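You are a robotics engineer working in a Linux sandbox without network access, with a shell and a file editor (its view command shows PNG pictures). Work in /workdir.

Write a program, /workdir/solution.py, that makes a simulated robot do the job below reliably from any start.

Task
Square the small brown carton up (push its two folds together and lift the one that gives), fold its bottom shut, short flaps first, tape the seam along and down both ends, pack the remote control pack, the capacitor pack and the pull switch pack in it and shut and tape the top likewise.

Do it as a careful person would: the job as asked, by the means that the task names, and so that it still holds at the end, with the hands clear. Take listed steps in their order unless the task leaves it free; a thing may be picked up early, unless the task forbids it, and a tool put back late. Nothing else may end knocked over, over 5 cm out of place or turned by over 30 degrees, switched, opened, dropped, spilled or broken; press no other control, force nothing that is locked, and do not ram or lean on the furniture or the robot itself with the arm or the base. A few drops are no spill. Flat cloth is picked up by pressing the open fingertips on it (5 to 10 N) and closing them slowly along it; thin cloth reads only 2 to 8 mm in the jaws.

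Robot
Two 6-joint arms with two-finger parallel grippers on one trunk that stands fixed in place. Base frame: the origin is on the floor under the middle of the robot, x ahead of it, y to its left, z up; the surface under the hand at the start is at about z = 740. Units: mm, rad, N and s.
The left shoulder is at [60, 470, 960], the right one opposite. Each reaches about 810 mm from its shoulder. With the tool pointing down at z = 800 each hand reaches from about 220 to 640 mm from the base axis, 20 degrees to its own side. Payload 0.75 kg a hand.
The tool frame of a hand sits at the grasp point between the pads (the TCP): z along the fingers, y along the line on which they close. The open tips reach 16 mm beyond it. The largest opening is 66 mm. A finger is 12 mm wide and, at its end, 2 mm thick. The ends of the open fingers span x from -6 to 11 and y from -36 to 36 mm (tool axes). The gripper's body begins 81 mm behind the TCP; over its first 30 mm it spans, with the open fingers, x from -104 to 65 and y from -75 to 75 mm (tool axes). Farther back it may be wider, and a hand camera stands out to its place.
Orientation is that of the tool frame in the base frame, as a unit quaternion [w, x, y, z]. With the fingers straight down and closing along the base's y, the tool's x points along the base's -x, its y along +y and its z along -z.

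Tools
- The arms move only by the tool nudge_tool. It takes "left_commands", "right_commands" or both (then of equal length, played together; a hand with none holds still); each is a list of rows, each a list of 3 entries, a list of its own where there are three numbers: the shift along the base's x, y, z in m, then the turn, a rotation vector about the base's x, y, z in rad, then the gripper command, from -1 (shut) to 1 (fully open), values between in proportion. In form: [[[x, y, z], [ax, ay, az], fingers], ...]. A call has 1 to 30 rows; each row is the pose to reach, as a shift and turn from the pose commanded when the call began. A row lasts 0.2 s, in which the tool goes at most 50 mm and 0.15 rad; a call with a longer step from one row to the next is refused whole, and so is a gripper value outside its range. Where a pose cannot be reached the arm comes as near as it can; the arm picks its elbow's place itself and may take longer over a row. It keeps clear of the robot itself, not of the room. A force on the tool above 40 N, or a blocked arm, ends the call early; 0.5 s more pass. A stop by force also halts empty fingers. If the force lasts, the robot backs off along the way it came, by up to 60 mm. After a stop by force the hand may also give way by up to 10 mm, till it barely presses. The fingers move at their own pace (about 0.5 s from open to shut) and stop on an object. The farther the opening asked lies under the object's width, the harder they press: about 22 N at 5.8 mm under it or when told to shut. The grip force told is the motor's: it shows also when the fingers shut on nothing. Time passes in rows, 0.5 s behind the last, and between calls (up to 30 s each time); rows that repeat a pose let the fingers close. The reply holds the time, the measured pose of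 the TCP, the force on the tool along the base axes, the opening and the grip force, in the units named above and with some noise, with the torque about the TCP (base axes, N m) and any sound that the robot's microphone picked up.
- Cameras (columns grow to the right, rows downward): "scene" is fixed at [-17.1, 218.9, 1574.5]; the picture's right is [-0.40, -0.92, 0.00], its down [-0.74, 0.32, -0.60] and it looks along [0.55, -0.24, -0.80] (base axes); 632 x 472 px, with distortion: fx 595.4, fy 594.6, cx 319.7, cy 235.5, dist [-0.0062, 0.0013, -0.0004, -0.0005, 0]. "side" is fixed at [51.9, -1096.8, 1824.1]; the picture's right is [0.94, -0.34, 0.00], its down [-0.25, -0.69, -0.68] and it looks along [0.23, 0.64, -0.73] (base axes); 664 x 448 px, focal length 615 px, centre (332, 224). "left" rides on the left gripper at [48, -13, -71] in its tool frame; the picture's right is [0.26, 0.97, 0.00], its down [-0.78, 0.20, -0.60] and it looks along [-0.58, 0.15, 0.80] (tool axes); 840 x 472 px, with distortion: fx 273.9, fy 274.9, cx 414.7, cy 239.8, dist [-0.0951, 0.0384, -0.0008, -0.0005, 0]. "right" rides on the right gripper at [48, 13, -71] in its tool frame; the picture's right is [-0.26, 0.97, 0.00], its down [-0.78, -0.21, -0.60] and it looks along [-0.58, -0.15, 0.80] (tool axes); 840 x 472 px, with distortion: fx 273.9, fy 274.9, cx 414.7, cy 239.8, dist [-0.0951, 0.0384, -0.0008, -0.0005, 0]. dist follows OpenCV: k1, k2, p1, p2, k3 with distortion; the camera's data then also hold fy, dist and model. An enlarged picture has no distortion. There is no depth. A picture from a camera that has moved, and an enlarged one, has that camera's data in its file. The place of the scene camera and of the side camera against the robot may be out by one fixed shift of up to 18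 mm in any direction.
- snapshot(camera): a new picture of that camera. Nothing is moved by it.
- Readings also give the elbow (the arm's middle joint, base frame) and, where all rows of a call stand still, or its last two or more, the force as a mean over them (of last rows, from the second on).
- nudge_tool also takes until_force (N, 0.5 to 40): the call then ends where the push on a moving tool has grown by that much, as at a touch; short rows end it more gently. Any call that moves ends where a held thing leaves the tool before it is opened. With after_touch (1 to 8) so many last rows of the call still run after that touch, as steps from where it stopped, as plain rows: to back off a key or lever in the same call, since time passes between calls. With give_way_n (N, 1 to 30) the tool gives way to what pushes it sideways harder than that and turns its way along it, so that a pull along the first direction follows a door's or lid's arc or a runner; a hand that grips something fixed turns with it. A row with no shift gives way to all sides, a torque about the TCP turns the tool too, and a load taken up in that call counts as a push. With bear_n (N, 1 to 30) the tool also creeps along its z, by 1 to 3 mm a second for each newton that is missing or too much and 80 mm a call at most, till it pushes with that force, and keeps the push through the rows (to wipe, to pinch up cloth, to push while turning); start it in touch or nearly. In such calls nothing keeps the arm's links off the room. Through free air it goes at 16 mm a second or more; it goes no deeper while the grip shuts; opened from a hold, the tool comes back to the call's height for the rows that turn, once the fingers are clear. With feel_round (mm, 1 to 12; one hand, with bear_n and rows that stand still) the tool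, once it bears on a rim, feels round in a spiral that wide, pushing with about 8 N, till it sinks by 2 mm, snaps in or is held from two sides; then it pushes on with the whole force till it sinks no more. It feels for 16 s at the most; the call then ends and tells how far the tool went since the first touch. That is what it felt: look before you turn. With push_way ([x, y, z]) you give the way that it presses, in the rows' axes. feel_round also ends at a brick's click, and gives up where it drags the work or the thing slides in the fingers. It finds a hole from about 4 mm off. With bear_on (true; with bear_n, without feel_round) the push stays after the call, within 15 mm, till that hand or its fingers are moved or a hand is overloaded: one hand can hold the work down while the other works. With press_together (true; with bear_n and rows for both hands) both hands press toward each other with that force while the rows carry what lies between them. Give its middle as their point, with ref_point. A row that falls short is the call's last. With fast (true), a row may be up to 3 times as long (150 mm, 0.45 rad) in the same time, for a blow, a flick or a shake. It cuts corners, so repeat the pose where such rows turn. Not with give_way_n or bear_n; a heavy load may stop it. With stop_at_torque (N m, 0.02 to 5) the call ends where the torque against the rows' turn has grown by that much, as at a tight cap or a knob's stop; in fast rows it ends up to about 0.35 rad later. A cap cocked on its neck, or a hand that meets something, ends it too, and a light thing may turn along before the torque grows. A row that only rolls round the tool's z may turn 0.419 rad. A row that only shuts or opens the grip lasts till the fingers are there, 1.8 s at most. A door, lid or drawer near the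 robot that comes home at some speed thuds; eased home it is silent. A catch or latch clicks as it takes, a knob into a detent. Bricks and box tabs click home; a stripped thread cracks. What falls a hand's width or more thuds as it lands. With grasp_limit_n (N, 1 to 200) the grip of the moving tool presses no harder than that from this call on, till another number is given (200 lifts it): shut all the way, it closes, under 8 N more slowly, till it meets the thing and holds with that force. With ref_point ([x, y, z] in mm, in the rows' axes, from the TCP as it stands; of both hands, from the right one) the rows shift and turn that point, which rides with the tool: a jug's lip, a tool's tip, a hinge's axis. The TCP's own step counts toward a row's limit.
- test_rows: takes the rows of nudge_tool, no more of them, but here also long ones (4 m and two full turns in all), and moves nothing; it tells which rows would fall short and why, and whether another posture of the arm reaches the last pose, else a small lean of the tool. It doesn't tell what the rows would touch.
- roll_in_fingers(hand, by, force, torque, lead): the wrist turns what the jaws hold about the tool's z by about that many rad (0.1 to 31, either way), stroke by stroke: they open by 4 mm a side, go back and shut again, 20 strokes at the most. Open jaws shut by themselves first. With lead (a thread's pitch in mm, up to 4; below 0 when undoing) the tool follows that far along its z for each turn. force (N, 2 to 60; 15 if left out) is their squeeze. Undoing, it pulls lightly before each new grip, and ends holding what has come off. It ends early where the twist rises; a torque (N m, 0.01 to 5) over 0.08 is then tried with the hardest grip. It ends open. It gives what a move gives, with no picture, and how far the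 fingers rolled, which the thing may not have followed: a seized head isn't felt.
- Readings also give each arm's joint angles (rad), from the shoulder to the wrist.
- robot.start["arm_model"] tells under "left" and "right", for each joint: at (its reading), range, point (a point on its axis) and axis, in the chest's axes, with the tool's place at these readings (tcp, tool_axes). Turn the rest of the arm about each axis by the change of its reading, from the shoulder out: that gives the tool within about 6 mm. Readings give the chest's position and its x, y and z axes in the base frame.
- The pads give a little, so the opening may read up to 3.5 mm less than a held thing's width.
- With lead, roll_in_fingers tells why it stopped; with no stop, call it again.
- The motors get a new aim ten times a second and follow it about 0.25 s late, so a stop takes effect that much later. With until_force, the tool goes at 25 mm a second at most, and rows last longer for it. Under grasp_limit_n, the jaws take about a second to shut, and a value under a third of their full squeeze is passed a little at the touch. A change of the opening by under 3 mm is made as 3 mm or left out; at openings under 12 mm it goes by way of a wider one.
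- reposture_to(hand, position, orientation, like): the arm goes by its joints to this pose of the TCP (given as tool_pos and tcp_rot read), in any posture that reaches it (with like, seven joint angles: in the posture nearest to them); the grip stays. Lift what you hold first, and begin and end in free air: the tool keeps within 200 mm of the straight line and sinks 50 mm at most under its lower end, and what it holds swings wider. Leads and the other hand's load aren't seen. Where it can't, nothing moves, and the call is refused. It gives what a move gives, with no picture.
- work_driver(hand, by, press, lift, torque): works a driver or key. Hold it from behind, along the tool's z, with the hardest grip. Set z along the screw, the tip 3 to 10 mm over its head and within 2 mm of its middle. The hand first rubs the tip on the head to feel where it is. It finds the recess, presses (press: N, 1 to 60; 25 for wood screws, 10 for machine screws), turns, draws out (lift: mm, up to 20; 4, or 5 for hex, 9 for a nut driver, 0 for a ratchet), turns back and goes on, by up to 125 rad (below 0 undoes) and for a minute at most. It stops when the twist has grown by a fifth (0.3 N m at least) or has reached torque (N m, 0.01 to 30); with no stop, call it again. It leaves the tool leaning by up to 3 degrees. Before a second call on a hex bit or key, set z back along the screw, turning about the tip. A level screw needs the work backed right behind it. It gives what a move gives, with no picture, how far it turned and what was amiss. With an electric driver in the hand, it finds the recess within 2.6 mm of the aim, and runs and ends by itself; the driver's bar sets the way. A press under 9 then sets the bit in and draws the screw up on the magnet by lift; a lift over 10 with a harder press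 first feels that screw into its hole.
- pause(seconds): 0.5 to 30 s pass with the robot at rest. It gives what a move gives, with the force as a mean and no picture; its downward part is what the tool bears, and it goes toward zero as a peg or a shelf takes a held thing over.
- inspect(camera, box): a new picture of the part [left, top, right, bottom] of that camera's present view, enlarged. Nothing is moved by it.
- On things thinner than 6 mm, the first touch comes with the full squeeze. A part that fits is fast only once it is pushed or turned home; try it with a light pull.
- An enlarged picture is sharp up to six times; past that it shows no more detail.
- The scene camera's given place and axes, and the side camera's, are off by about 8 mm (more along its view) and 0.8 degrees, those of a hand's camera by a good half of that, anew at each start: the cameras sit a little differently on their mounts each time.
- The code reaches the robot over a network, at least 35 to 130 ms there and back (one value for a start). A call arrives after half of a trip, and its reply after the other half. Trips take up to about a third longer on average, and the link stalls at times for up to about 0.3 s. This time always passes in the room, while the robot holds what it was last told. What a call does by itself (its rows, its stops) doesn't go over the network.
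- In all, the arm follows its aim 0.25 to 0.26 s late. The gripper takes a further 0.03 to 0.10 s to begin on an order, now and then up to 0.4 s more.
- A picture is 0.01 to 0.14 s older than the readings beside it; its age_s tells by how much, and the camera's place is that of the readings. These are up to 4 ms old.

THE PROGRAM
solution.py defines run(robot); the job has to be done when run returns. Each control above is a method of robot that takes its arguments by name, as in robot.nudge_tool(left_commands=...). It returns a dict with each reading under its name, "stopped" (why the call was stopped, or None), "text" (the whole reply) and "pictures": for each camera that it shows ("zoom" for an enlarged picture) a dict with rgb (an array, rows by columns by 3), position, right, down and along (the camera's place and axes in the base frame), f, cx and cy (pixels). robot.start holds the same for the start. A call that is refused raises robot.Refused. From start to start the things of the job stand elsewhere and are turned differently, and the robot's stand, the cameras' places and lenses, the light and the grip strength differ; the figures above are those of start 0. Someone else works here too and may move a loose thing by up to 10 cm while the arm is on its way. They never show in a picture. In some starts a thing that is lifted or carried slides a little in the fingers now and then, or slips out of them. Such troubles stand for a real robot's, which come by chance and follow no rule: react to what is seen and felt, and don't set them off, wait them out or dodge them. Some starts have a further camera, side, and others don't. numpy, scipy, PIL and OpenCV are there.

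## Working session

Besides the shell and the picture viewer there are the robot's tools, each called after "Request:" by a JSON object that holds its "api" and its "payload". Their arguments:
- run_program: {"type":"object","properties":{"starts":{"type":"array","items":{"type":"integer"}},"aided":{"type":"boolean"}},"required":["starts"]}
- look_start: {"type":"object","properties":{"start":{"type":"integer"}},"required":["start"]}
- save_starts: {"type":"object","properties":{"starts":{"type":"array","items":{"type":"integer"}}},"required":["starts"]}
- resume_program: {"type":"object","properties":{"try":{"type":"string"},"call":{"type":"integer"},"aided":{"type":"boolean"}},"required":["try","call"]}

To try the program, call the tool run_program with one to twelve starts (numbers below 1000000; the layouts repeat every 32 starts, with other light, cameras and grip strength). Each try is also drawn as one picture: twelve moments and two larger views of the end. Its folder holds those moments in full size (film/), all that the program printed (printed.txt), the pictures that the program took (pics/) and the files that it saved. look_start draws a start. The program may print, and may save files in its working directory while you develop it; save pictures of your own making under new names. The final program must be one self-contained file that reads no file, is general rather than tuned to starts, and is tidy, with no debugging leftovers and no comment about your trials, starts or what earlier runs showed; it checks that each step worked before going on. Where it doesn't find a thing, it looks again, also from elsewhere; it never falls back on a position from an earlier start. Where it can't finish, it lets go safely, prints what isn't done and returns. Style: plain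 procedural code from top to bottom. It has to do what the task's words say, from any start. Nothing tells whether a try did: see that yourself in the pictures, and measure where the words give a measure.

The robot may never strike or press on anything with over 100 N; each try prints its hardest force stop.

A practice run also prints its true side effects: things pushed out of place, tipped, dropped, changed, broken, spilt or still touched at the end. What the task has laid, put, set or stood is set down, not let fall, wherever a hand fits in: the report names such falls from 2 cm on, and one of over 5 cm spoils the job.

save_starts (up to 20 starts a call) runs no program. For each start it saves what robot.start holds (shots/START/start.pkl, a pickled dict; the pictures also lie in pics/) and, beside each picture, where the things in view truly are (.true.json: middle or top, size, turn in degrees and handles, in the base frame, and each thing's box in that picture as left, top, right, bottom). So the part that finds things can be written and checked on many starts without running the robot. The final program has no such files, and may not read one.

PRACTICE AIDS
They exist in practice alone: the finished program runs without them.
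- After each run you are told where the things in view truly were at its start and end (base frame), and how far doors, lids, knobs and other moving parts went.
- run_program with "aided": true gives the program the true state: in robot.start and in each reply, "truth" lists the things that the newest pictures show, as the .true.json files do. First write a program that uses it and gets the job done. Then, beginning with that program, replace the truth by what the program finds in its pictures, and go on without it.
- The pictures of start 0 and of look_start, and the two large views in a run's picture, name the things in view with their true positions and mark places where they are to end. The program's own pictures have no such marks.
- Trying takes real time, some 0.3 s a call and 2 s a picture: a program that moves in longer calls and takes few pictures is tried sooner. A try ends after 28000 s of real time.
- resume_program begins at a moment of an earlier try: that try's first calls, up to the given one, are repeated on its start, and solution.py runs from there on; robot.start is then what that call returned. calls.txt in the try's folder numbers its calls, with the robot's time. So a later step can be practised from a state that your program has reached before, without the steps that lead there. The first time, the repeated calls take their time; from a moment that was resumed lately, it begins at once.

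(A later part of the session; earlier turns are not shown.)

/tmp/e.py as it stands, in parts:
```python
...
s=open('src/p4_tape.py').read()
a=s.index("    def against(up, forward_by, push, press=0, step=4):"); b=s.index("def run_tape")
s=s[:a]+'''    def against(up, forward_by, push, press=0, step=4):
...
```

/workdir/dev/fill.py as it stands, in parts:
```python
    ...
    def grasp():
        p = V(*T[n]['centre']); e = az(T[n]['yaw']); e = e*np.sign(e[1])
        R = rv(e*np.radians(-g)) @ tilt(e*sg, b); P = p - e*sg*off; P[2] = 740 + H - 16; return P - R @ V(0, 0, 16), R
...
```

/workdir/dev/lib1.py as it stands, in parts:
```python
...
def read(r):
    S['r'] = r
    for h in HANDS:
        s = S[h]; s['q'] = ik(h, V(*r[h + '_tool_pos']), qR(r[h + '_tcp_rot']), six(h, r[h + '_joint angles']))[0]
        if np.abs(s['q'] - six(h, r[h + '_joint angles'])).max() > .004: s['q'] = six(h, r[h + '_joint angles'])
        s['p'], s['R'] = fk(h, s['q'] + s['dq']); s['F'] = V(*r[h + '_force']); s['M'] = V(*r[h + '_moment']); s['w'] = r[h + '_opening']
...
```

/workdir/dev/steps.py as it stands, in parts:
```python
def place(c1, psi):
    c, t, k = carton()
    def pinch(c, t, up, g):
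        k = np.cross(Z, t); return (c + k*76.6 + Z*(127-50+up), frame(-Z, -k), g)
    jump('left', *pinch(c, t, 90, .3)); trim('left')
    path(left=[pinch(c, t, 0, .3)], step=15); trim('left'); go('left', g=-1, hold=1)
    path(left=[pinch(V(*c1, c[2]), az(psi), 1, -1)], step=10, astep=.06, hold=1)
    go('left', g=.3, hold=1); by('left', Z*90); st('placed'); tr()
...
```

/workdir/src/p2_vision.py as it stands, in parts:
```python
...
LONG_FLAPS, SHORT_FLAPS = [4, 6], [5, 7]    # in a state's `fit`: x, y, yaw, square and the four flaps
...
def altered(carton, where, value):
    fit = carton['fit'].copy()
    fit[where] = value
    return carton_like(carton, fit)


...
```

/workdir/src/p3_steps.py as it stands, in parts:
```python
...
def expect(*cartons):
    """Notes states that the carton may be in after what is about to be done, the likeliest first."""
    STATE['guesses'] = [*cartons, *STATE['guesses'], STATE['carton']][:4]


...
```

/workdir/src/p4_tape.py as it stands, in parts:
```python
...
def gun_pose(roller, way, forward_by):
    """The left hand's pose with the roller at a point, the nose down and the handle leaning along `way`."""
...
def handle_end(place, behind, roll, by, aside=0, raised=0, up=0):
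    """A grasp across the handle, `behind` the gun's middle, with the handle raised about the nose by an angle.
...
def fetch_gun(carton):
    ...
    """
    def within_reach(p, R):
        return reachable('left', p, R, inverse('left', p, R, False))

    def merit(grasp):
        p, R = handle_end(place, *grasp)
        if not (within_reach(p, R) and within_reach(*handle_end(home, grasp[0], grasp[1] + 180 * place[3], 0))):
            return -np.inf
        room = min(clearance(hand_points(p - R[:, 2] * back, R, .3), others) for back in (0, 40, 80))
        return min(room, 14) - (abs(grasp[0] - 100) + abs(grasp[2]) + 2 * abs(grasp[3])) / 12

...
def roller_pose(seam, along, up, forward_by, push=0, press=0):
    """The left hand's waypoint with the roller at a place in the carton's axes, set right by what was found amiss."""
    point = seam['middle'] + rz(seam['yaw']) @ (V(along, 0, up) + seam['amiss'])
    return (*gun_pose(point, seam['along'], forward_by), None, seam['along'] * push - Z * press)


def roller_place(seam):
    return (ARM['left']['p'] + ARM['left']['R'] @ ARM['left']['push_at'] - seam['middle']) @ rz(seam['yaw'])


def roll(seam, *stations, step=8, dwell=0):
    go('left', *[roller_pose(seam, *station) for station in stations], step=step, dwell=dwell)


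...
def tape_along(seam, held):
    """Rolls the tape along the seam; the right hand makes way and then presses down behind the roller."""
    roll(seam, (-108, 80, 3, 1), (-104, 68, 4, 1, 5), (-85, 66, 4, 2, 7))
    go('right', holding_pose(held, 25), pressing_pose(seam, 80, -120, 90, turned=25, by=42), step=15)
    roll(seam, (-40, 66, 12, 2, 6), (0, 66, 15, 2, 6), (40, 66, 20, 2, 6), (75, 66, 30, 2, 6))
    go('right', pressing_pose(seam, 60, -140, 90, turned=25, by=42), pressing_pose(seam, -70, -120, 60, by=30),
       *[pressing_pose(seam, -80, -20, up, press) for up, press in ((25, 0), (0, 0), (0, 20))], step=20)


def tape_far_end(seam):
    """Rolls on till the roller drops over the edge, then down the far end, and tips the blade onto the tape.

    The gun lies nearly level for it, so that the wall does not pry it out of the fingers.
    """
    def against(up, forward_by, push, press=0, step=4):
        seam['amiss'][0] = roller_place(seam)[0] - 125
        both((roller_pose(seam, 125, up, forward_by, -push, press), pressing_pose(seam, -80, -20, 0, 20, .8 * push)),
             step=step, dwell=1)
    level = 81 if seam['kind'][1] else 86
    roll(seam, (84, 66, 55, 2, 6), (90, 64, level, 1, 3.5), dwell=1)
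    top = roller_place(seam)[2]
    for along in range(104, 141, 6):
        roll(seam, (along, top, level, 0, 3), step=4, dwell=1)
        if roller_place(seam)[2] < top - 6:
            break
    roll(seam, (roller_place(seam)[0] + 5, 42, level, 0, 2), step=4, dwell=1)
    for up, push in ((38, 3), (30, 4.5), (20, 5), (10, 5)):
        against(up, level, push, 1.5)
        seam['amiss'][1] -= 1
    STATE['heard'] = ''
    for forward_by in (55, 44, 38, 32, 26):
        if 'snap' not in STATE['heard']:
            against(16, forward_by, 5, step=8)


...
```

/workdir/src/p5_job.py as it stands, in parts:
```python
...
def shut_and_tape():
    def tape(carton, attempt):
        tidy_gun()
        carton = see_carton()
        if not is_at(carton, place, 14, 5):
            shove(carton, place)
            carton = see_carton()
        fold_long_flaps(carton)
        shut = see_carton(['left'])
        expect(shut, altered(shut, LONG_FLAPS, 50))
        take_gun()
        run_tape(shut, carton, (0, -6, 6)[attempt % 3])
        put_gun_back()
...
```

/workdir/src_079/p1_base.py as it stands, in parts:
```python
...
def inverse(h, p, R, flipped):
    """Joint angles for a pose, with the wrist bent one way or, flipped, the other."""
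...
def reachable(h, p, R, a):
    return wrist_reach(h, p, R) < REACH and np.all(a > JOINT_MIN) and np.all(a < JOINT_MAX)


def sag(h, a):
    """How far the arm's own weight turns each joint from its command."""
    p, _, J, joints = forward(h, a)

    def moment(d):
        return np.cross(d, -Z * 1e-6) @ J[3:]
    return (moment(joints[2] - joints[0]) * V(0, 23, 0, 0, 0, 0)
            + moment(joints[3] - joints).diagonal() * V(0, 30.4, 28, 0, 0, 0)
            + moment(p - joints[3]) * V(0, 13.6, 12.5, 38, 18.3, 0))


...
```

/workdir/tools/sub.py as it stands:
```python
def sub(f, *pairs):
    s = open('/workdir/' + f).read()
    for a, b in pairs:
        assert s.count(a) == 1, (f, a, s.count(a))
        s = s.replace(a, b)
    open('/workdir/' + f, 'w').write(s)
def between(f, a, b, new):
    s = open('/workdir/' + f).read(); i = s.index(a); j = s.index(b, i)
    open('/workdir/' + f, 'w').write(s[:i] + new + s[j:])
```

```bash
cd /workdir; ls runs/087_start36 | head -50; grep -l "tape_far_end" runs/087_start36/* 2>/dev/null; grep -h "tape_far" runs/087_start36/trace.txt | cut -c1-250; grep -h "tape_far" runs/091_start53/trace.txt | sed -n 24,32p | cut -c1-250
```

```text
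01.pkl
02.pkl
03.pkl
04.pkl
05.pkl
06.pkl
07.pkl
08.pkl
09.pkl
10.pkl
11.pkl
12.pkl
13.pkl
14.pkl
15.pkl
16.pkl
17.pkl
18.pkl
19.pkl
20.pkl
21.pkl
22.pkl
23.pkl
24.pkl
25.pkl
26.pkl
27.pkl
calls.txt
film
film.png
log.txt
pics
pics.pkl
printed.txt
solution.py
trace.txt
runs/087_start36/solution.py
runs/087_start36/trace.txt
168 345 tape_far_end+10 l[561 191 1005] F[-8 2 0] w22 c[333 25 39 90 90 91 90 91] z866 rol[103 0 68] b45 pry-2.3 mod[102 -5 62] aim[74 -3 66] rip
169 346 tape_far_end+13 l[566 192 1003] F[-8 1 0] w22 c[333 25 39 90 90 91 90 91] z866 rol[106 3 70] b44 pry-2.9 mod[106 -5 63] aim[95 -4 64]
170 348 tape_far_end+13 l[574 203 1000] F[-7 2 -1] w22 c[333 25 39 90 90 91 90 91] z866 rol[121 1 61] b45 pry-1.7 mod[119 -4 57] aim[107 -4 62]
171 349 tape_far_end+13 l[577 205 994] F[-8 2 -3] w22 c[333 25 39 90 90 91 90 91] z866 rol[127 2 50] b45 pry-0.8 mod[124 -3 49] aim[113 -4 60]
172 350 tape_far_end+16 l[579 204 988] F[-7 3 -3] w22 r[281 -54 933] F[-6 -7 22] w66 c[333 25 39 90 90 91 90 91] z866 rol[127 2 45] b45 pry-0.0 mod[124 -4 47] aim[119 -4 58]
173 351 tape_far_end+17 l[578 204 984] F[5 4 -2] w22 r[281 -54 933] F[-9 -10 19] w65 c[333 25 39 90 90 91 90 91] z866 rol[127 2 42] b45 pry0.8 mod[122 -3 45] aim[124 -4 46] rip
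174 354 tape_far_end+18 l[578 203 946] F[4 3 -1] w22 r[282 -54 933] F[-10 -10 20] w65 c[333 25 39 90 90 91 90 91] z866 rol[127 0 3] b45 pry1.3 mod[122 -5 8] aim[124 -4 44] rip
175 357 tape_far_end+22 l[544 172 1010] F[11 0 -6] w22 r[282 -54 933] F[-9 -9 20] w65 c[333 25 39 90 90 91 90 91] z866 rol[125 3 2] b44 pry3.8 mod[113 -4 12] aim[122 -5 6]
176 359 tape_far_end+22 l[518 153 1036] F[11 1 -5] w23 r[282 -54 933] F[-9 -9 20] w65 c[333 25 39 90 90 91 90 91] z866 rol[125 5 6] b43 pry4.4 mod[109 -5 13] aim[122 -5 16] snap
459 867 tape_far_end+10 l[570 171 930] F[-8 1 0] w22 c[350 0 41 91 90 90 90 90] z792 rol[102 0 69] b47 pry-2.7 mod[104 -3 63] aim[75 -1 66] rip
460 868 tape_far_end+13 l[573 170 929] F[-8 1 2] w22 c[350 0 41 91 90 90 90 90] z792 rol[105 -1 68] b47 pry-2.4 mod[106 -4 63] aim[96 -3 64]
461 869 tape_far_end+13 l[582 182 926] F[-7 2 0] w22 c[350 0 41 91 90 90 90 90] z792 rol[120 1 61] b47 pry-1.9 mod[122 -2 58] aim[108 -3 63]
462 871 tape_far_end+13 l[585 185 920] F[-7 2 -2] w22 c[350 0 41 91 90 90 90 90] z792 rol[127 3 50] b47 pry-1.1 mod[127 -1 49] aim[114 -3 61]
463 872 tape_far_end+16 l[588 184 912] F[-4 3 -2] w22 r[301 -79 859] F[-7 -7 19] w66 c[350 0 41 91 90 90 90 90] z792 rol[128 0 45] b47 pry-0.1 mod[126 -3 46] aim[120 -3 59]
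464 873 tape_far_end+17 l[588 185 909] F[6 3 -3] w22 r[301 -79 860] F[-8 -9 18] w65 c[350 0 41 91 90 90 90 90] z792 rol[127 -1 44] b47 pry-0.1 mod[126 -3 46] aim[127 -3 46] rip
465 876 tape_far_end+18 l[589 184 872] F[-7 4 -2] w22 r[302 -78 860] F[-8 -10 17] w65 c[350 0 41 91 90 90 90 90] z792 rol[127 -4 5] b47 pry0.3 mod[126 -6 8] aim[126 -3 44] rip rip
466 879 tape_far_end+22 l[555 156 933] F[12 -1 -7] w22 r[302 -78 859] F[-8 -8 17] w65 c[350 0 41 91 90 90 90 90] z792 rol[124 2 6] b48 pry2.2 mod[117 1 13] aim[126 -3 6] snap rip
512 1014 tape_far_end+10 l[579 167 915] F[-6 1 1] w22 c[356 -2 41 91 90 90 90 90] z792 rol[93 3 67] b46 pry-1.4 mod[96 -9 59] aim[74 -7 66]
513 1016 tape_far_end+13 l[586 171 912] F[-11 2 1] w22 c[356 -2 41 91 90 90 90 90] z792 rol[100 2 69] b46 pry-1.8 mod[103 -8 59] aim[89 -7 64]
514 1017 tape_far_end+13 l[592 178 912] F[-10 1 0] w22 c[356 -2 41 91 90 90 90 90] z792 rol[109 2 68] b46 pry-1.8 mod[112 -8 58] aim[103 -7 59]
515 1018 tape_far_end+13 l[599 186 910] F[-11 2 0] w22 c[356 -2 41 91 90 90 90 90] z792 rol[121 2 61] b47 pry-1.0 mod[124 -7 53] aim[109 -7 59]
516 1020 tape_far_end+13 l[603 188 908] F[-11 2 -1] w22 c[356 -2 41 91 90 90 90 90] z792 rol[128 2 53] b46 pry0.2 mod[129 -8 49] aim[115 -7 59]
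517 1022 tape_far_end+16 l[610 193 892] F[-13 2 -2] w22 c[356 -2 41 91 90 90 90 90] z792 rol[135 2 41] b47 pry-0.7 mod[137 -6 35] aim[121 -7 59]
583 1160 tape_far_end+10 l[568 176 914] F[-10 2 0] w22 c[357 -2 42 91 90 90 90 90] z792 rol[89 15 69] b47 pry-2.2 mod[93 7 58] aim[74 5 66] rip
584 1161 tape_far_end+13 l[576 182 909] F[-9 2 2] w22 c[357 -2 42 91 90 90 90 90] z792 rol[98 17 68] b46 pry-2.4 mod[101 6 57] aim[89 5 64]
585 1162 tape_far_end+13 l[580 184 909] F[-10 1 1] w22 c[357 -2 42 91 90 90 90 90] z792 rol[103 15 68] b46 pry-2.1 mod[106 5 57] aim[103 5 58]
```

```bash
cd /workdir; sed -n '/^def tape_far_end/,/^def run_tape/p' runs/087_start36/solution.py; grep -h "tape_far" runs/087_start48/trace.txt | sed -n 10,22p | cut -c1-250; cat runs/091_start53/log.txt | grep -n -i "while\|reach\|Stopped"; cat tools/dry2.py | head -80
```

```text
def tape_far_end(seam):
    """Rolls on till the roller drops over the edge, then down the far end, and tips the blade onto the tape.

    The gun lies nearly level for it, so that the wall does not pry it out of the fingers.
    """
    def against(*stations, step=4):
        seam['amiss'][0] = roller_place(seam)[0] - 125
        both(*[(roller_pose(seam, 125, up, forward_by, -push), pressing_pose(seam, -80, -20, 0, 20, .8 * push))
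               for up, forward_by, push in stations], step=step, dwell=1)
    seam['amiss'][1] -= 2
    roll(seam, (88, 66, 50, 2, 6), (96, 64, 77, 2, 3.5), dwell=1)
    top = roller_place(seam)[2]
    for along in range(108, 139, 6):
        roll(seam, (along, top - (along - 108) / 3, 77, 0, 3), step=4, dwell=1)
        if roller_place(seam)[2] < top - 9:
            break
    against((46, 77, 3))
    against((44, 77, 5))
    against((6, 77, 5))
    STATE['heard'] = ''
    for forward_by in (55, 44, 38, 32, 26):
        if 'snap' not in STATE['heard']:
            against((16, forward_by, 5), step=8)


def run_tape(carton, held, aside):
429 815 tape_far_end+10 l[580 184 929] F[-9 2 -2] w22 c[348 1 41 90 90 90 90 90] z792 rol[119 1 62] b48 pry-1.0 mod[113 -5 54] aim[74 -2 66] rip
430 817 tape_far_end+13 l[587 188 920] F[-7 2 0] w22 c[348 1 41 90 90 90 90 90] z792 rol[125 3 56] b48 pry-0.9 mod[119 -5 49] aim[95 -4 64]
431 818 tape_far_end+13 l[588 188 915] F[-11 1 -2] w22 c[348 1 41 90 90 90 90 90] z792 rol[127 0 50] b48 pry-0.7 mod[120 -5 43] aim[107 -4 54]
432 819 tape_far_end+16 l[590 187 916] F[-9 3 0] w22 r[297 -76 860] F[-4 -4 17] w66 c[348 1 41 90 90 90 90 90] z792 rol[126 3 55] b48 pry-0.1 mod[119 -4 50] aim[113 -4 52]
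433 820 tape_far_end+17 l[588 184 914] F[7 2 0] w22 r[298 -76 860] F[-8 -9 18] w65 c[348 1 41 90 90 90 90 90] z792 rol[119 2 63] b48 pry-0.5 mod[112 -4 56] aim[120 -4 46]
434 823 tape_far_end+18 l[592 188 888] F[8 4 4] w23 r[298 -76 860] F[-8 -8 18] w65 c[348 1 41 90 90 90 90 90] z792 rol[121 4 62] b45 pry-5.7 mod[115 -9 39] aim[119 -4 44]
435 826 tape_far_end+22 l[567 167 961] F[14 3 4] w22 r[298 -76 860] F[-8 -9 19] w65 c[348 1 41 90 90 90 90 90] z792 rol[118 4 63] b44 pry-4.8 mod[119 -13 42] aim[112 -4 6]
436 828 tape_far_end+22 l[546 147 992] F[12 3 7] w22 r[298 -76 860] F[-9 -9 19] w65 c[348 1 41 90 90 90 90 90] z792 rol[117 5 63] b43 pry-2.4 mod[117 -16 47] aim[115 -4 16]
437 829 tape_far_end+22 l[532 134 1007] F[12 1 9] w22 r[298 -76 860] F[-8 -8 18] w65 c[348 1 41 90 90 90 90 90] z792 rol[117 5 62] b42 pry-1.2 mod[115 -18 48] aim[119 -4 16]
438 831 tape_far_end+22 l[516 121 1019] F[12 2 10] w22 r[298 -76 860] F[-8 -8 20] w65 c[348 1 41 90 90 90 90 90] z792 rol[117 7 62] b42 pry-0.7 mod[115 -19 48] aim[117 -4 16]
439 832 tape_far_end+22 l[495 102 1007] F[10 0 3] w22 r[298 -76 860] F[-9 -9 19] w65 c[348 1 41 90 90 90 90 90] z792 rol[125 17 38] b41 pry3.2 mod[112 -10 26] aim[115 -4 16] snap
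501 955 tape_far_end+10 l[582 177 929] F[-10 2 0] w22 c[350 1 41 91 90 90 90 90] z792 rol[111 1 68] b47 pry-1.4 mod[106 -8 58] aim[75 -7 66] rip
502 956 tape_far_end+13 l[589 182 923] F[-8 1 0] w22 c[350 1 41 91 90 90 90 90] z792 rol[120 -2 62] b47 pry-1.4 mod[114 -10 52] aim[96 -9 64]
65:While trying to tape the seam: the left arm cannot reach [611. 193. 891.]
116:Stopped: could not tape the seam. Not done: shut and tape its top.
"""dry run of src/p*.py over the layouts: worst reach / clearances per call site"""
import sys, traceback, collections
exec(open('/workdir/tools/env2.py').read()); exec(open('/workdir/tools/body.py').read())
HP = {}
def body(h, a, w, tips=True):
    p, R, J, pts = forward(h, a); k = (h, round(w), tips)
    if k not in HP: HP[k] = handpts(h, w, tips)
    P = [p + HP[k] @ R.T, tube(pts[2], pts[3], 36), tube(pts[0], pts[2], 42)]
    if h == 'left' and 'gun' in STATE: P.append(p + (STATE['gun'][0] + GUNPTS @ STATE['gun'][1].T) @ R.T)
    return np.vstack(P)
WORST = collections.OrderedDict(); CUR = {}
def site():
    f = sys._getframe(2); out = []
    while f:
        n = f.f_code.co_filename
        if 'src/p' in n and 'p1_' not in n and f.f_code.co_name not in ('look_from', 'approach', 'work_till', '<lambda>', '<listcomp>', 'bring_to', 'run', 'roll', 'against'): out.append('%s:%d' % (f.f_code.co_name, f.f_lineno))
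        f = f.f_back
    return ' < '.join(out[:2])
def note(s, k, v):
    w = WORST.setdefault(s, {})
    if k not in w or v < w[k][0]: w[k] = (v, CUR['s'])
def check(s, seqs, free):
    n = len(next(iter(seqs.values()))); others = obstacles(GUN if 'gun' in STATE or 'take_gun:5' in s else CUR.get('pack') if s.startswith('pack:') else None) + [CUR['leaf']]
    cart = (STATE['guesses'] or [STATE['carton']])[0]['shape']
    for i in sorted(set(np.linspace(0, n-1, min(n, 12 if free else 7)).astype(int))):
        A = {h: seqs[h][i] if h in seqs else ARM[h]['aim'] for h in HANDS}
        P = {h: body(h, A[h], ARM[h]['opening']) for h in HANDS}
        note(s, 'gap', gap(P['left'][::2], P['right'][::2]))
        for h in seqs:
            q = P[h]; a = A[h]; p, R, J, pts = forward(h, a); st = q[(q[:, 0] < 174) & (abs(q[:, 1]) < 330)]
            if not s.startswith('put_gun_back'): note(s, 'tab', q[:, 2].min() - 740)
            if len(st): note(s, 'stand', st[:, 2].min() - 833)
            if pts[3][0] < 200 and abs(pts[3][1]) < 380: note(s, 'wristz', pts[3][2] - 935)
            note(s, h[0] + 'D', 600 - norm(pts[3] - pts[0]))
            if not free: note(s, h[0] + 'J5', abs(np.degrees(a[4])))
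            note(s, h[0] + 'lim', np.degrees(min((a - JOINT_MIN)[[0,1,3,4,5]].min(), (JOINT_MAX - a).min())))
            low = q[q[:, 2] < 1020]
            if len(low):
                if 'why' in pat and any(x in s for x in pat):
                    for nm, sh in [('cart', cart)] + [('thing%d' % j, o) for j, o in enumerate(others)]:
                        for b in range(len(sh[0])):
                            out = np.abs((low - sh[0][b]) @ sh[1][b]) - sh[2][b]; dd = norm(out.clip(0), axis=1) + out.max(1).clip(None, 0); j = dd.argmin()
                            if dd[j] < 4: print(CUR['s'], s, CUR.get('pack'), h, 'row', i, nm, b, 'd %.1f' % dd[j], 'tool', ((low[j] - p) @ R).round(), 'at', low[j].round(), 'carton', STATE['carton']['fit'][:3].round())
                note(s, 'things', clearance(low, others)); note(s, 'CART' if free else 'cart', clearance(low, [cart]))
def land(h, a, **k):
    set_aim(h, a, **k); ARM[h].update(read=a, p=ARM[h]['aim_p'], R=ARM[h]['aim_R'])
def play(rows, **o):
    s = site(); check(s, {h: [r[0] for r in rows[h]] for h in rows}, False); CUR['t'] += .2*len(next(iter(rows.values()))) + .8
    for h in rows:
        a, g, push = rows[h][-1]; land(h, a, grip=g, push=push); ARM[h]['opening'] = 33*(g+1)
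        if g == -1 and ('take_gun' in s or 'gun' in STATE and h == 'left'): ARM[h]['opening'] = 18
        if g == -1 and s.startswith('pack:'): ARM[h]['opening'] = 49
    if 'tape_' in s or 'against' in s: STATE['heard'] += 'rip' + (' snap' if 'gun' in STATE and CUR.setdefault('rt', 0) > 17 else ''); CUR['rt'] = CUR.get('rt', 0) + 1
    else: CUR['rt'] = 0
def reposture(h, a, trail):
    a0 = ARM[h].get('aim', a)
    if 'carton' in STATE: check(site(), {h: [a0 + (a - a0)*u for u in np.linspace(0, 1, 12)]}, True)
    CUR['t'] += 1.5 + np.abs(a - a0).max()
    land(h, a, command=tool(h, a), trail=trail, trim=np.zeros(6), push=O); return {'stopped': None}
def wait(t): CUR['t'] += t
def snapshot(h): CUR['t'] += .3; CUR['pics'] += 1; return None
DX = V(*eval(os.environ.get('DX', '0,0,0')))
def fit_carton(views, guesses):
    g = guesses[0]
    if CUR.pop('dragged', 0) and g['yaw'] < 60: g = altered(g, slice(3), g['fit'][:3] + DX)
    return g, 1
_drag = drag
def drag(c, place):
    _drag(c, place); CUR['dragged'] = 1
    if place[2] < 60: CUR['log'] += ' T%s' % place.round().astype(int)
def fit_thing(name, views, guess, *a): return STATE['things'][name]
def back_off(): raise
def see_gun_in_hand(): carry_gun(*gun_in_hand(48, V(-51, -17, -12.5)))
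def taped_points(views, carton, points): return np.ones(len(points), bool)
def shows_pack(*a): return True
_look_from = look_from
def look_from(*a):
    r = _look_from(*a)
    if not r: print('no look', CUR['s'], sys._getframe(1).f_code.co_name, a[0], a[1].round(), a[2].round())
    return r
```

```bash
cd /workdir; ls tools; ls runs/091_start87/pics | sed -n 1,400p | grep -v json | tr '\n' ' '; cat tools/evalc.py 2>/dev/null | head -60
```

```text
b.sh
body.py
brief.sh
dall.sh
dry.py
dry2.py
env.py
env2.py
evalc.py
evalg.py
evalp.py
evals.py
far.py
last.sh
lat.py
logs.sh
mk.sh
mont.py
res.sh
sub.py
summ.py
tr.sh
000_left.png 000_right.png 000_scene.png 000_side.png 007_left.png 009_left.png 012_left.png 014_left.png 016_left.png 019_left.png 022_left.png 024_left.png 028_right.png 030_right.png 032_right.png 035_right.png 037_right.png 040_right.png 043_right.png 045_right.png 049_right.png 051_right.png 067_left.png 070_right.png 096_left.png 100_right.png 117_left.png 120_right.png 137_left.png 140_right.png 157_left.png 160_right.png 175_left.png 177_left.png 179_left.png 182_left.png 186_left.png 193_left.png 197_left.png 239_left.png 241_right.png 255_left.png 257_left.png 259_left.png 261_left.png 265_left.png 272_left.png 276_left.png 318_left.png 320_right.png 323_left.png 325_right.png 327_left.png 329_right.png 331_left.png 333_right.png """evalc.py runs... [-v] [-next] : fit_carton on the recorded looks against truth (-next: with the next look's guesses, as if that step had failed)"""
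exec(open('/workdir/tools/env2.py').read()); import time, collections, multiprocessing
verbose = '-v' in sys.argv; t0 = time.time(); cv2.setNumThreads(1)
def one(run):
    steps = collections.Counter(); out = []; L = looks(run)
    for i, g in enumerate(L):
        t = truth_of(g); step = g[0]['step']; steps[step] += 1
        if t is None or g[-1]['gauge'] is None or steps[step] > 3: continue
        views = views_of(g); guesses = STATE['guesses']
        if '-next' in sys.argv:
            if i + 1 == len(L) or L[i+1][0]['step'] in ('pack', 'back_off'): continue
            guesses = L[i+1][-1]['state']['guesses']; step = L[i+1][0]['step']
        c, met = fit_carton(views, guesses); e = c['fit'] - t['fit']
        bad = c['kind'] != t['kind'] or np.any(np.abs(e) > V(6, 6, 3, 5, 10, 10, 10, 10)) or met < .6
        out.append((step, np.r_[e, met]))
        if bad or verbose: print(run, g[0]['n'], step, f0(t['fit']), t['kind'] if c['kind'] != t['kind'] else '', 'err', f0(e), 'met %.2f' % met, flush=True)
    return out
R = [os.path.basename(r) for a in sys.argv[1:] if a[0] != '-' for r in sorted(glob.glob('runs/' + a + '*'))]
E = collections.defaultdict(list); n = 0
for out in multiprocessing.Pool(2).map(one, R, 1):
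    for k, e in out: E[k].append(e); n += 1
for k, e in E.items(): e = np.array(e); print(k.ljust(18), len(e), 'max', f0(np.abs(e).max(0)[:8]), 'met %.2f..%.2f' % (e[:, 8].min(), np.median(e[:, 8])))
print('%.1f s each' % (2 * (time.time() - t0) / n))
```

```bash
cd /workdir; cat tools/env2.py; cat tools/mont.py; python3 -c "
from PIL import Image
ims=[Image.open('runs/091_start87/pics/%s.png'%n) for n in ('175_left','177_left','239_left','241_right')]
W=Image.new('RGB',(1680,944))
for i,m in enumerate(ims): W.paste(m,((i%2)*840,(i//2)*472))
W.save('view/a.png')"
```

```text
import os, sys, pickle, glob, json
os.chdir('/workdir')
for _f in sorted(glob.glob('/workdir/src/p[0-9]_*.py')): exec(compile(open(_f).read(), _f, 'exec'))
np.set_printoptions(precision=2, suppress=True, linewidth=200)
def short(n): return n.replace('small brown carton', 'c').replace(' flap', '')
def shot(s):
    d = pickle.load(open(f'/workdir/shots/{s}/start.pkl', 'rb')); T = {}
    for f in glob.glob(f'/workdir/shots/{s}/pics/*.true.json'):
        for t in json.load(open(f))['things']: T[short(t['name'])] = t
    return d, T
def show(im, name='a'): cv2.imwrite(f'/workdir/view/{name}.png', np.ascontiguousarray(im[:, :, ::-1] if im.ndim == 3 else im))
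def tile(ims, cols, w):
    ims = [cv2.resize(i if i.ndim == 3 else np.dstack([i]*3), (w, int(w*ims[0].shape[0]/ims[0].shape[1])), interpolation=cv2.INTER_AREA) for i in ims]
    ims += [ims[0]*0]*(-len(ims) % cols)
    return np.vstack([np.hstack(ims[i:i+cols]) for i in range(0, len(ims), cols)])
class Fake:
    def __init__(s, d): s.start = d
def setarms(d):
    STATE.clear(); STATE.update(heard='')
    for arm in ARM.values():
        arm.clear(); arm.update(offset=np.zeros(6), holds=[], grip=1.0, push_at=O, load=0.0, load_at=O)
    take_readings(d)
    for h in HANDS: set_aim(h, ARM[h]['read'])
def draw(view, shape, pieces=None, edges=None, k=1, gamma=1):
    im = (255*(view['rgb']/255.)**gamma).astype(np.uint8); im[view['hidden']] = im[view['hidden']]//2 + np.uint8([0,0,70])
    im = cv2.resize(im, None, fx=k, fy=k, interpolation=cv2.INTER_CUBIC)
    if shape is not None:
        if pieces is None: pieces = outline(view, shape)
        a, b, n = piece_pixels(view, shape, pieces); q = lambda p: tuple(int(v) for v in np.clip((p*k+(k-1)/2)*16, -1e5, 1e5))
        for s, e, o in zip(a, b, pieces[2]): cv2.line(im, q(s), q(s*.3+e*.7), (0,0,255) if o else (0,200,0), 1, cv2.LINE_AA, 4)
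        if edges:
            for p in edges['pixel']: cv2.circle(im, q(p), 24, (255,0,255), -1, cv2.LINE_AA, 4)
    return im
def runpics(run):
    P = pickle.load(open(f'/workdir/runs/{run}/pics.pkl', 'rb')); F = [f for f in sorted(glob.glob(f'/workdir/runs/{run}/pics/*.png'), key=lambda f: int(os.path.basename(f).split('_')[0])) if not os.path.basename(f).startswith('000_')]
    for p, f in zip(P, F): p['file'] = f
    return P
def loadview(p, keep=()):
    for h in HANDS:
        k = {a: ARM[h][a] for a in keep if a in ARM[h]}; ARM[h].update(p['arms'][h]); ARM[h].update(k)
        ARM[h]['p'], ARM[h]['R'] = tool(h, ARM[h]['read'] + ARM[h]['offset'])
    return view_of(p['cam'], dict(p['meta'], rgb=cv2.imread(p['file'])[:, :, ::-1].copy()))
def flat_truth(T):
    if 'c left wall' in T and 'c right wall' in T:
        a, b = V(*T['c left wall']['centre']), V(*T['c right wall']['centre'])
        return V(*((a+b)/2)[:2], np.degrees(np.arctan2(*(a-b)[1::-1])))
    y = T['c inside']['yaw']; return V(*(V(*T['c left wall']['centre']) + heading(y)*110)[:2], y+180)
DEV = {}
_d = open('/workdir/src/dev1.py').read(); exec(_d[:_d.index('_survey = survey')])
def looks(run):
    """groups of carton pictures: (views' records, truth, guesses)"""
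    out = []
    for p in runpics(run):
        if p['tag'] != 'carton': continue
        if out and p['n'] - out[-1][-1]['n'] <= 3 and p['cam'] != out[-1][-1]['cam'] and len(out[-1]) < 2: out[-1].append(p)
        else: out.append([p])
    return out
def truth_of(g): return true_carton(g[-1]['T'], gauge=g[-1]['gauge'] if g[-1]['gauge'] is not None else O)
def views_of(g):
    STATE.update(g[-1]['state']); return [loadview(p) for p in g]
def f0(v): return np.round(np.asarray(v, float)).astype(int).tolist()
def f1(v): return np.round(np.asarray(v, float), 1).tolist()
import sys, cv2, numpy as np
out=sys.argv[1]; cols=int(sys.argv[2]); w=int(sys.argv[3]); fs=sys.argv[4:]
ims=[]
for f in fs:
    im=cv2.imread(f); h=int(im.shape[0]*w/im.shape[1]); im=cv2.resize(im,(w,h),interpolation=cv2.INTER_AREA if w<im.shape[1] else cv2.INTER_CUBIC)
    cv2.putText(im,f.split('/')[-1][:-4],(4,16),0,0.5,(0,255,255),1); ims.append(im)
H=max(i.shape[0] for i in ims)
ims=[np.vstack([i,np.zeros((H-i.shape[0],w,3),np.uint8)]) for i in ims]
while len(ims)%cols: ims.append(np.zeros_like(ims[0]))
cv2.imwrite(out,np.vstack([np.hstack(ims[i:i+cols]) for i in range(0,len(ims),cols)]))
```

View /workdir/view/a.png

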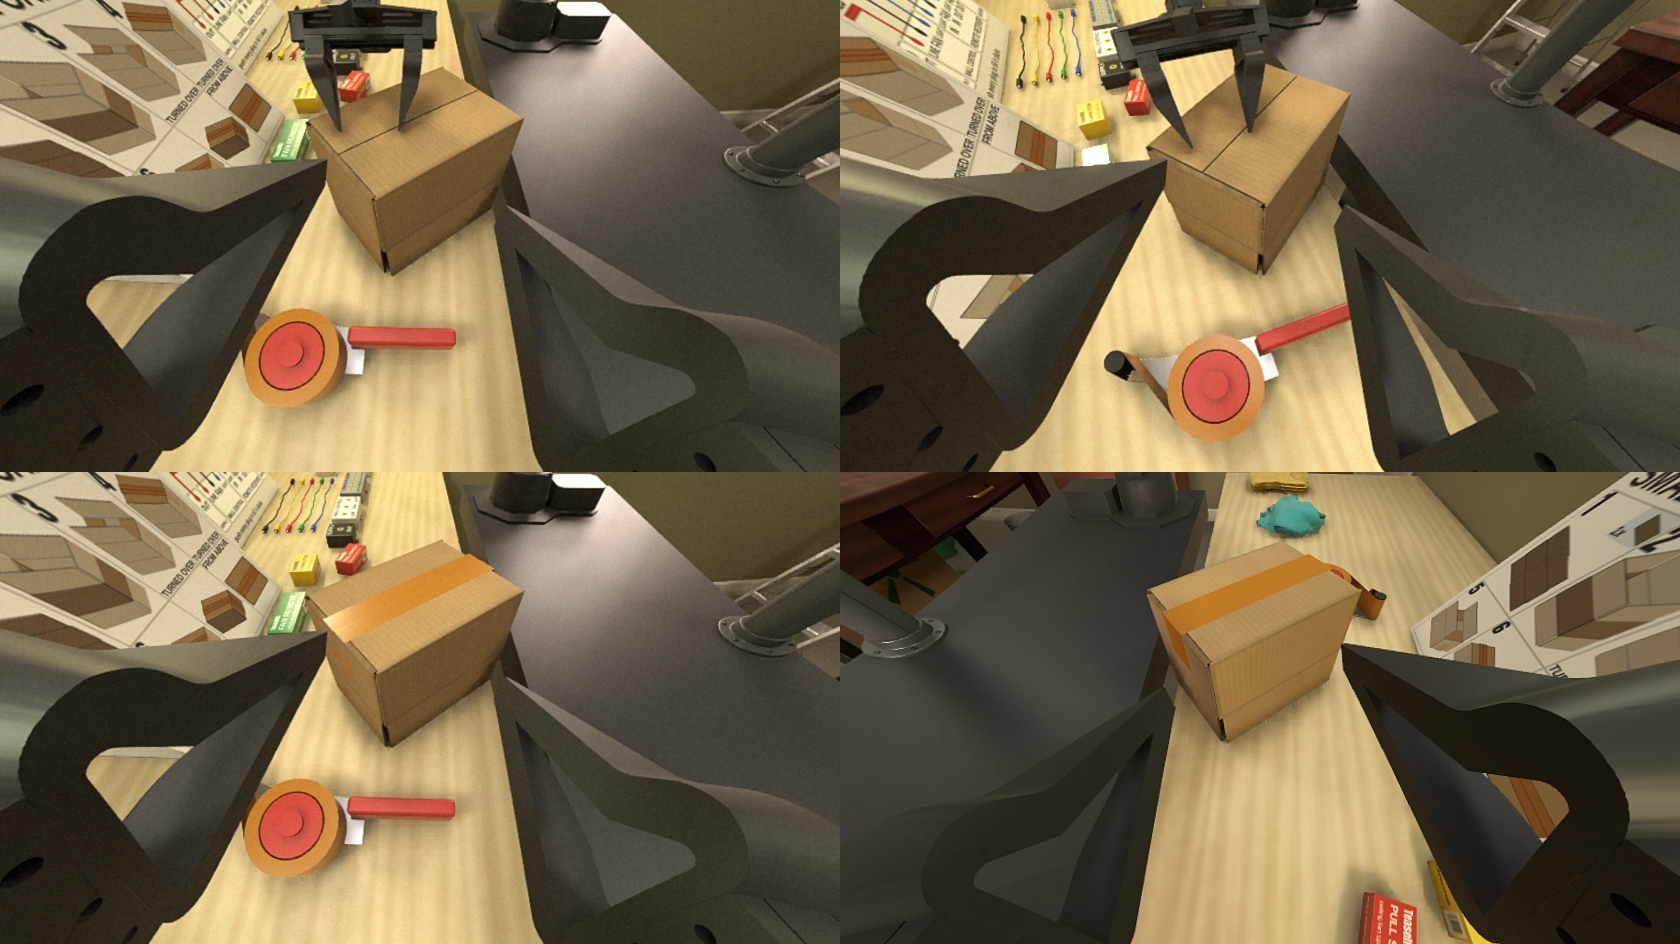

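```bash
cd /workdir; cp -r src src_091; cat > /tmp/e.py <<'EOF'
exec(open('/workdir/tools/sub.py').read())
sub('src/p1_base.py', ('''def sag(h, a):''', '''def within_reach(h, p, R):
    return reachable(h, p, R, inverse(h, p, R, False))


def sag(h, a):'''))
sub('src/p4_tape.py',
('''    def within_reach(p, R):
        return reachable('left', p, R, inverse('left', p, R, False))

    def merit(grasp):
        p, R = handle_end(place, *grasp)
        if not (within_reach(p, R) and within_reach(*handle_end(home, grasp[0], grasp[1] + 180 * place[3], 0))):
''', '''    def merit(grasp):
        p, R = handle_end(place, *grasp)
        laid_down = handle_end(home, grasp[0], grasp[1] + 180 * place[3], 0)
        if not (within_reach('left', p, R) and within_reach('left', *laid_down)):
'''),
('''    return (*gun_pose(point, seam['along'], forward_by), None,''', '''    while forward_by > 60 and not within_reach('left', *gun_pose(point - Z * 3, seam['along'], forward_by)):
        forward_by -= 1
    return (*gun_pose(point, seam['along'], forward_by), None,'''),
('''    roll(seam, (-108, 80, 3, 1), (-104, 68, 4, 1, 5), (-85, 66, 4, 2, 7))
''', '''    roll(seam, (-108, 80, 3, 1), (-102, 68, 4, 1, 5), (-85, 66, 4, 2, 7))
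    if roller_place(seam)[0] < -92:
        roll(seam, (-95, 82, 4, 1), (-85, 68, 4, 1, 5), (-75, 66, 4, 2, 7))
    if roller_place(seam)[0] < -92:
        raise RuntimeError('the roller did not get onto the flaps')
'''),
('''    roll(seam, (84, 66, 55, 2, 6), (90, 64, level, 1, 3.5), dwell=1)
    top = roller_place(seam)[2]
    for along in range(104, 141, 6):
        roll(seam, (along, top, level, 0, 3), step=4, dwell=1)
''', '''    roll(seam, (84, 66, 50, 2, 6), (92, 64, level, 2, 5), dwell=1)
    top = roller_place(seam)[2]
    for along in range(104, 141, 6):
        roll(seam, (along, top, level, 0, 4.5 if along < 108 else 3), step=4, dwell=1)
'''),
('''    roll(seam, (roller_place(seam)[0] + 5, 42, level, 0, 2), step=4, dwell=1)
    for up, push in ((38, 3), (30, 4.5), (20, 5), (10, 5)):
''', '''    roll(seam, (roller_place(seam)[0] + 5, 48, level, 0, 2), step=4, dwell=1)
    for up, push in ((45, 3), (36, 4.5), (24, 5), (12, 5)):
'''))
sub('src/p5_job.py', ('''        expect(shut, altered(shut, LONG_FLAPS, 50))''', '''        expect(altered(shut, slice(4, 8), 90), altered(shut, LONG_FLAPS, 50))'''))
EOF
python3 /tmp/e.py; tools/b.sh src/dev1.py; timeout 500 python3 tools/dry2.py 0 5 tape 2>&1 | tail -30; DX=8,-3,0 timeout 500 python3 tools/dry2.py 0 2 tape_far 2>&1 | tail -8
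```

```text
ok
0 time 876 pics 54 turn  tape None  T[333  20  41] [362 -40]4.0r37/13/12/10 [362 -40]12.0r22/0/0/12 [362 -40]12.0r22/0/0/-20 T[354   0  42]
5 time 905 pics 56 turn  tape None  T[333  20  41] [300  70]12.0r22/0/0/10 [300  70]12.0r22/0/0/12 [300  70]12.0r22/0/0/-20 T[354   0  42]
take_gun:78 < tape:77                        tab 7@0 things 10@0
take_gun:80 < tape:77                        tab 7@0 things 10@0
tape_along:254 < run_tape:296                gap 23@0
tape_far_end:278 < run_tape:297              llim 2@0
0 time 876 pics 54 turn  tape None  T[333  20  41] [362 -40]4.0r37/13/12/10 [362 -40]12.0r22/0/0/12 [362 -40]12.0r22/0/0/-20 T[354   0  42]
2 time 901 pics 56 turn  tape None  T[328   5  39] [330  10]12.0r22/0/0/10 [330  10]7.0r22/0/0/12 [330  10]12.0r22/0/0/-20 T[354   0  42]
tape_far_end:278 < run_tape:297              lD 18@0 llim 1@0
```

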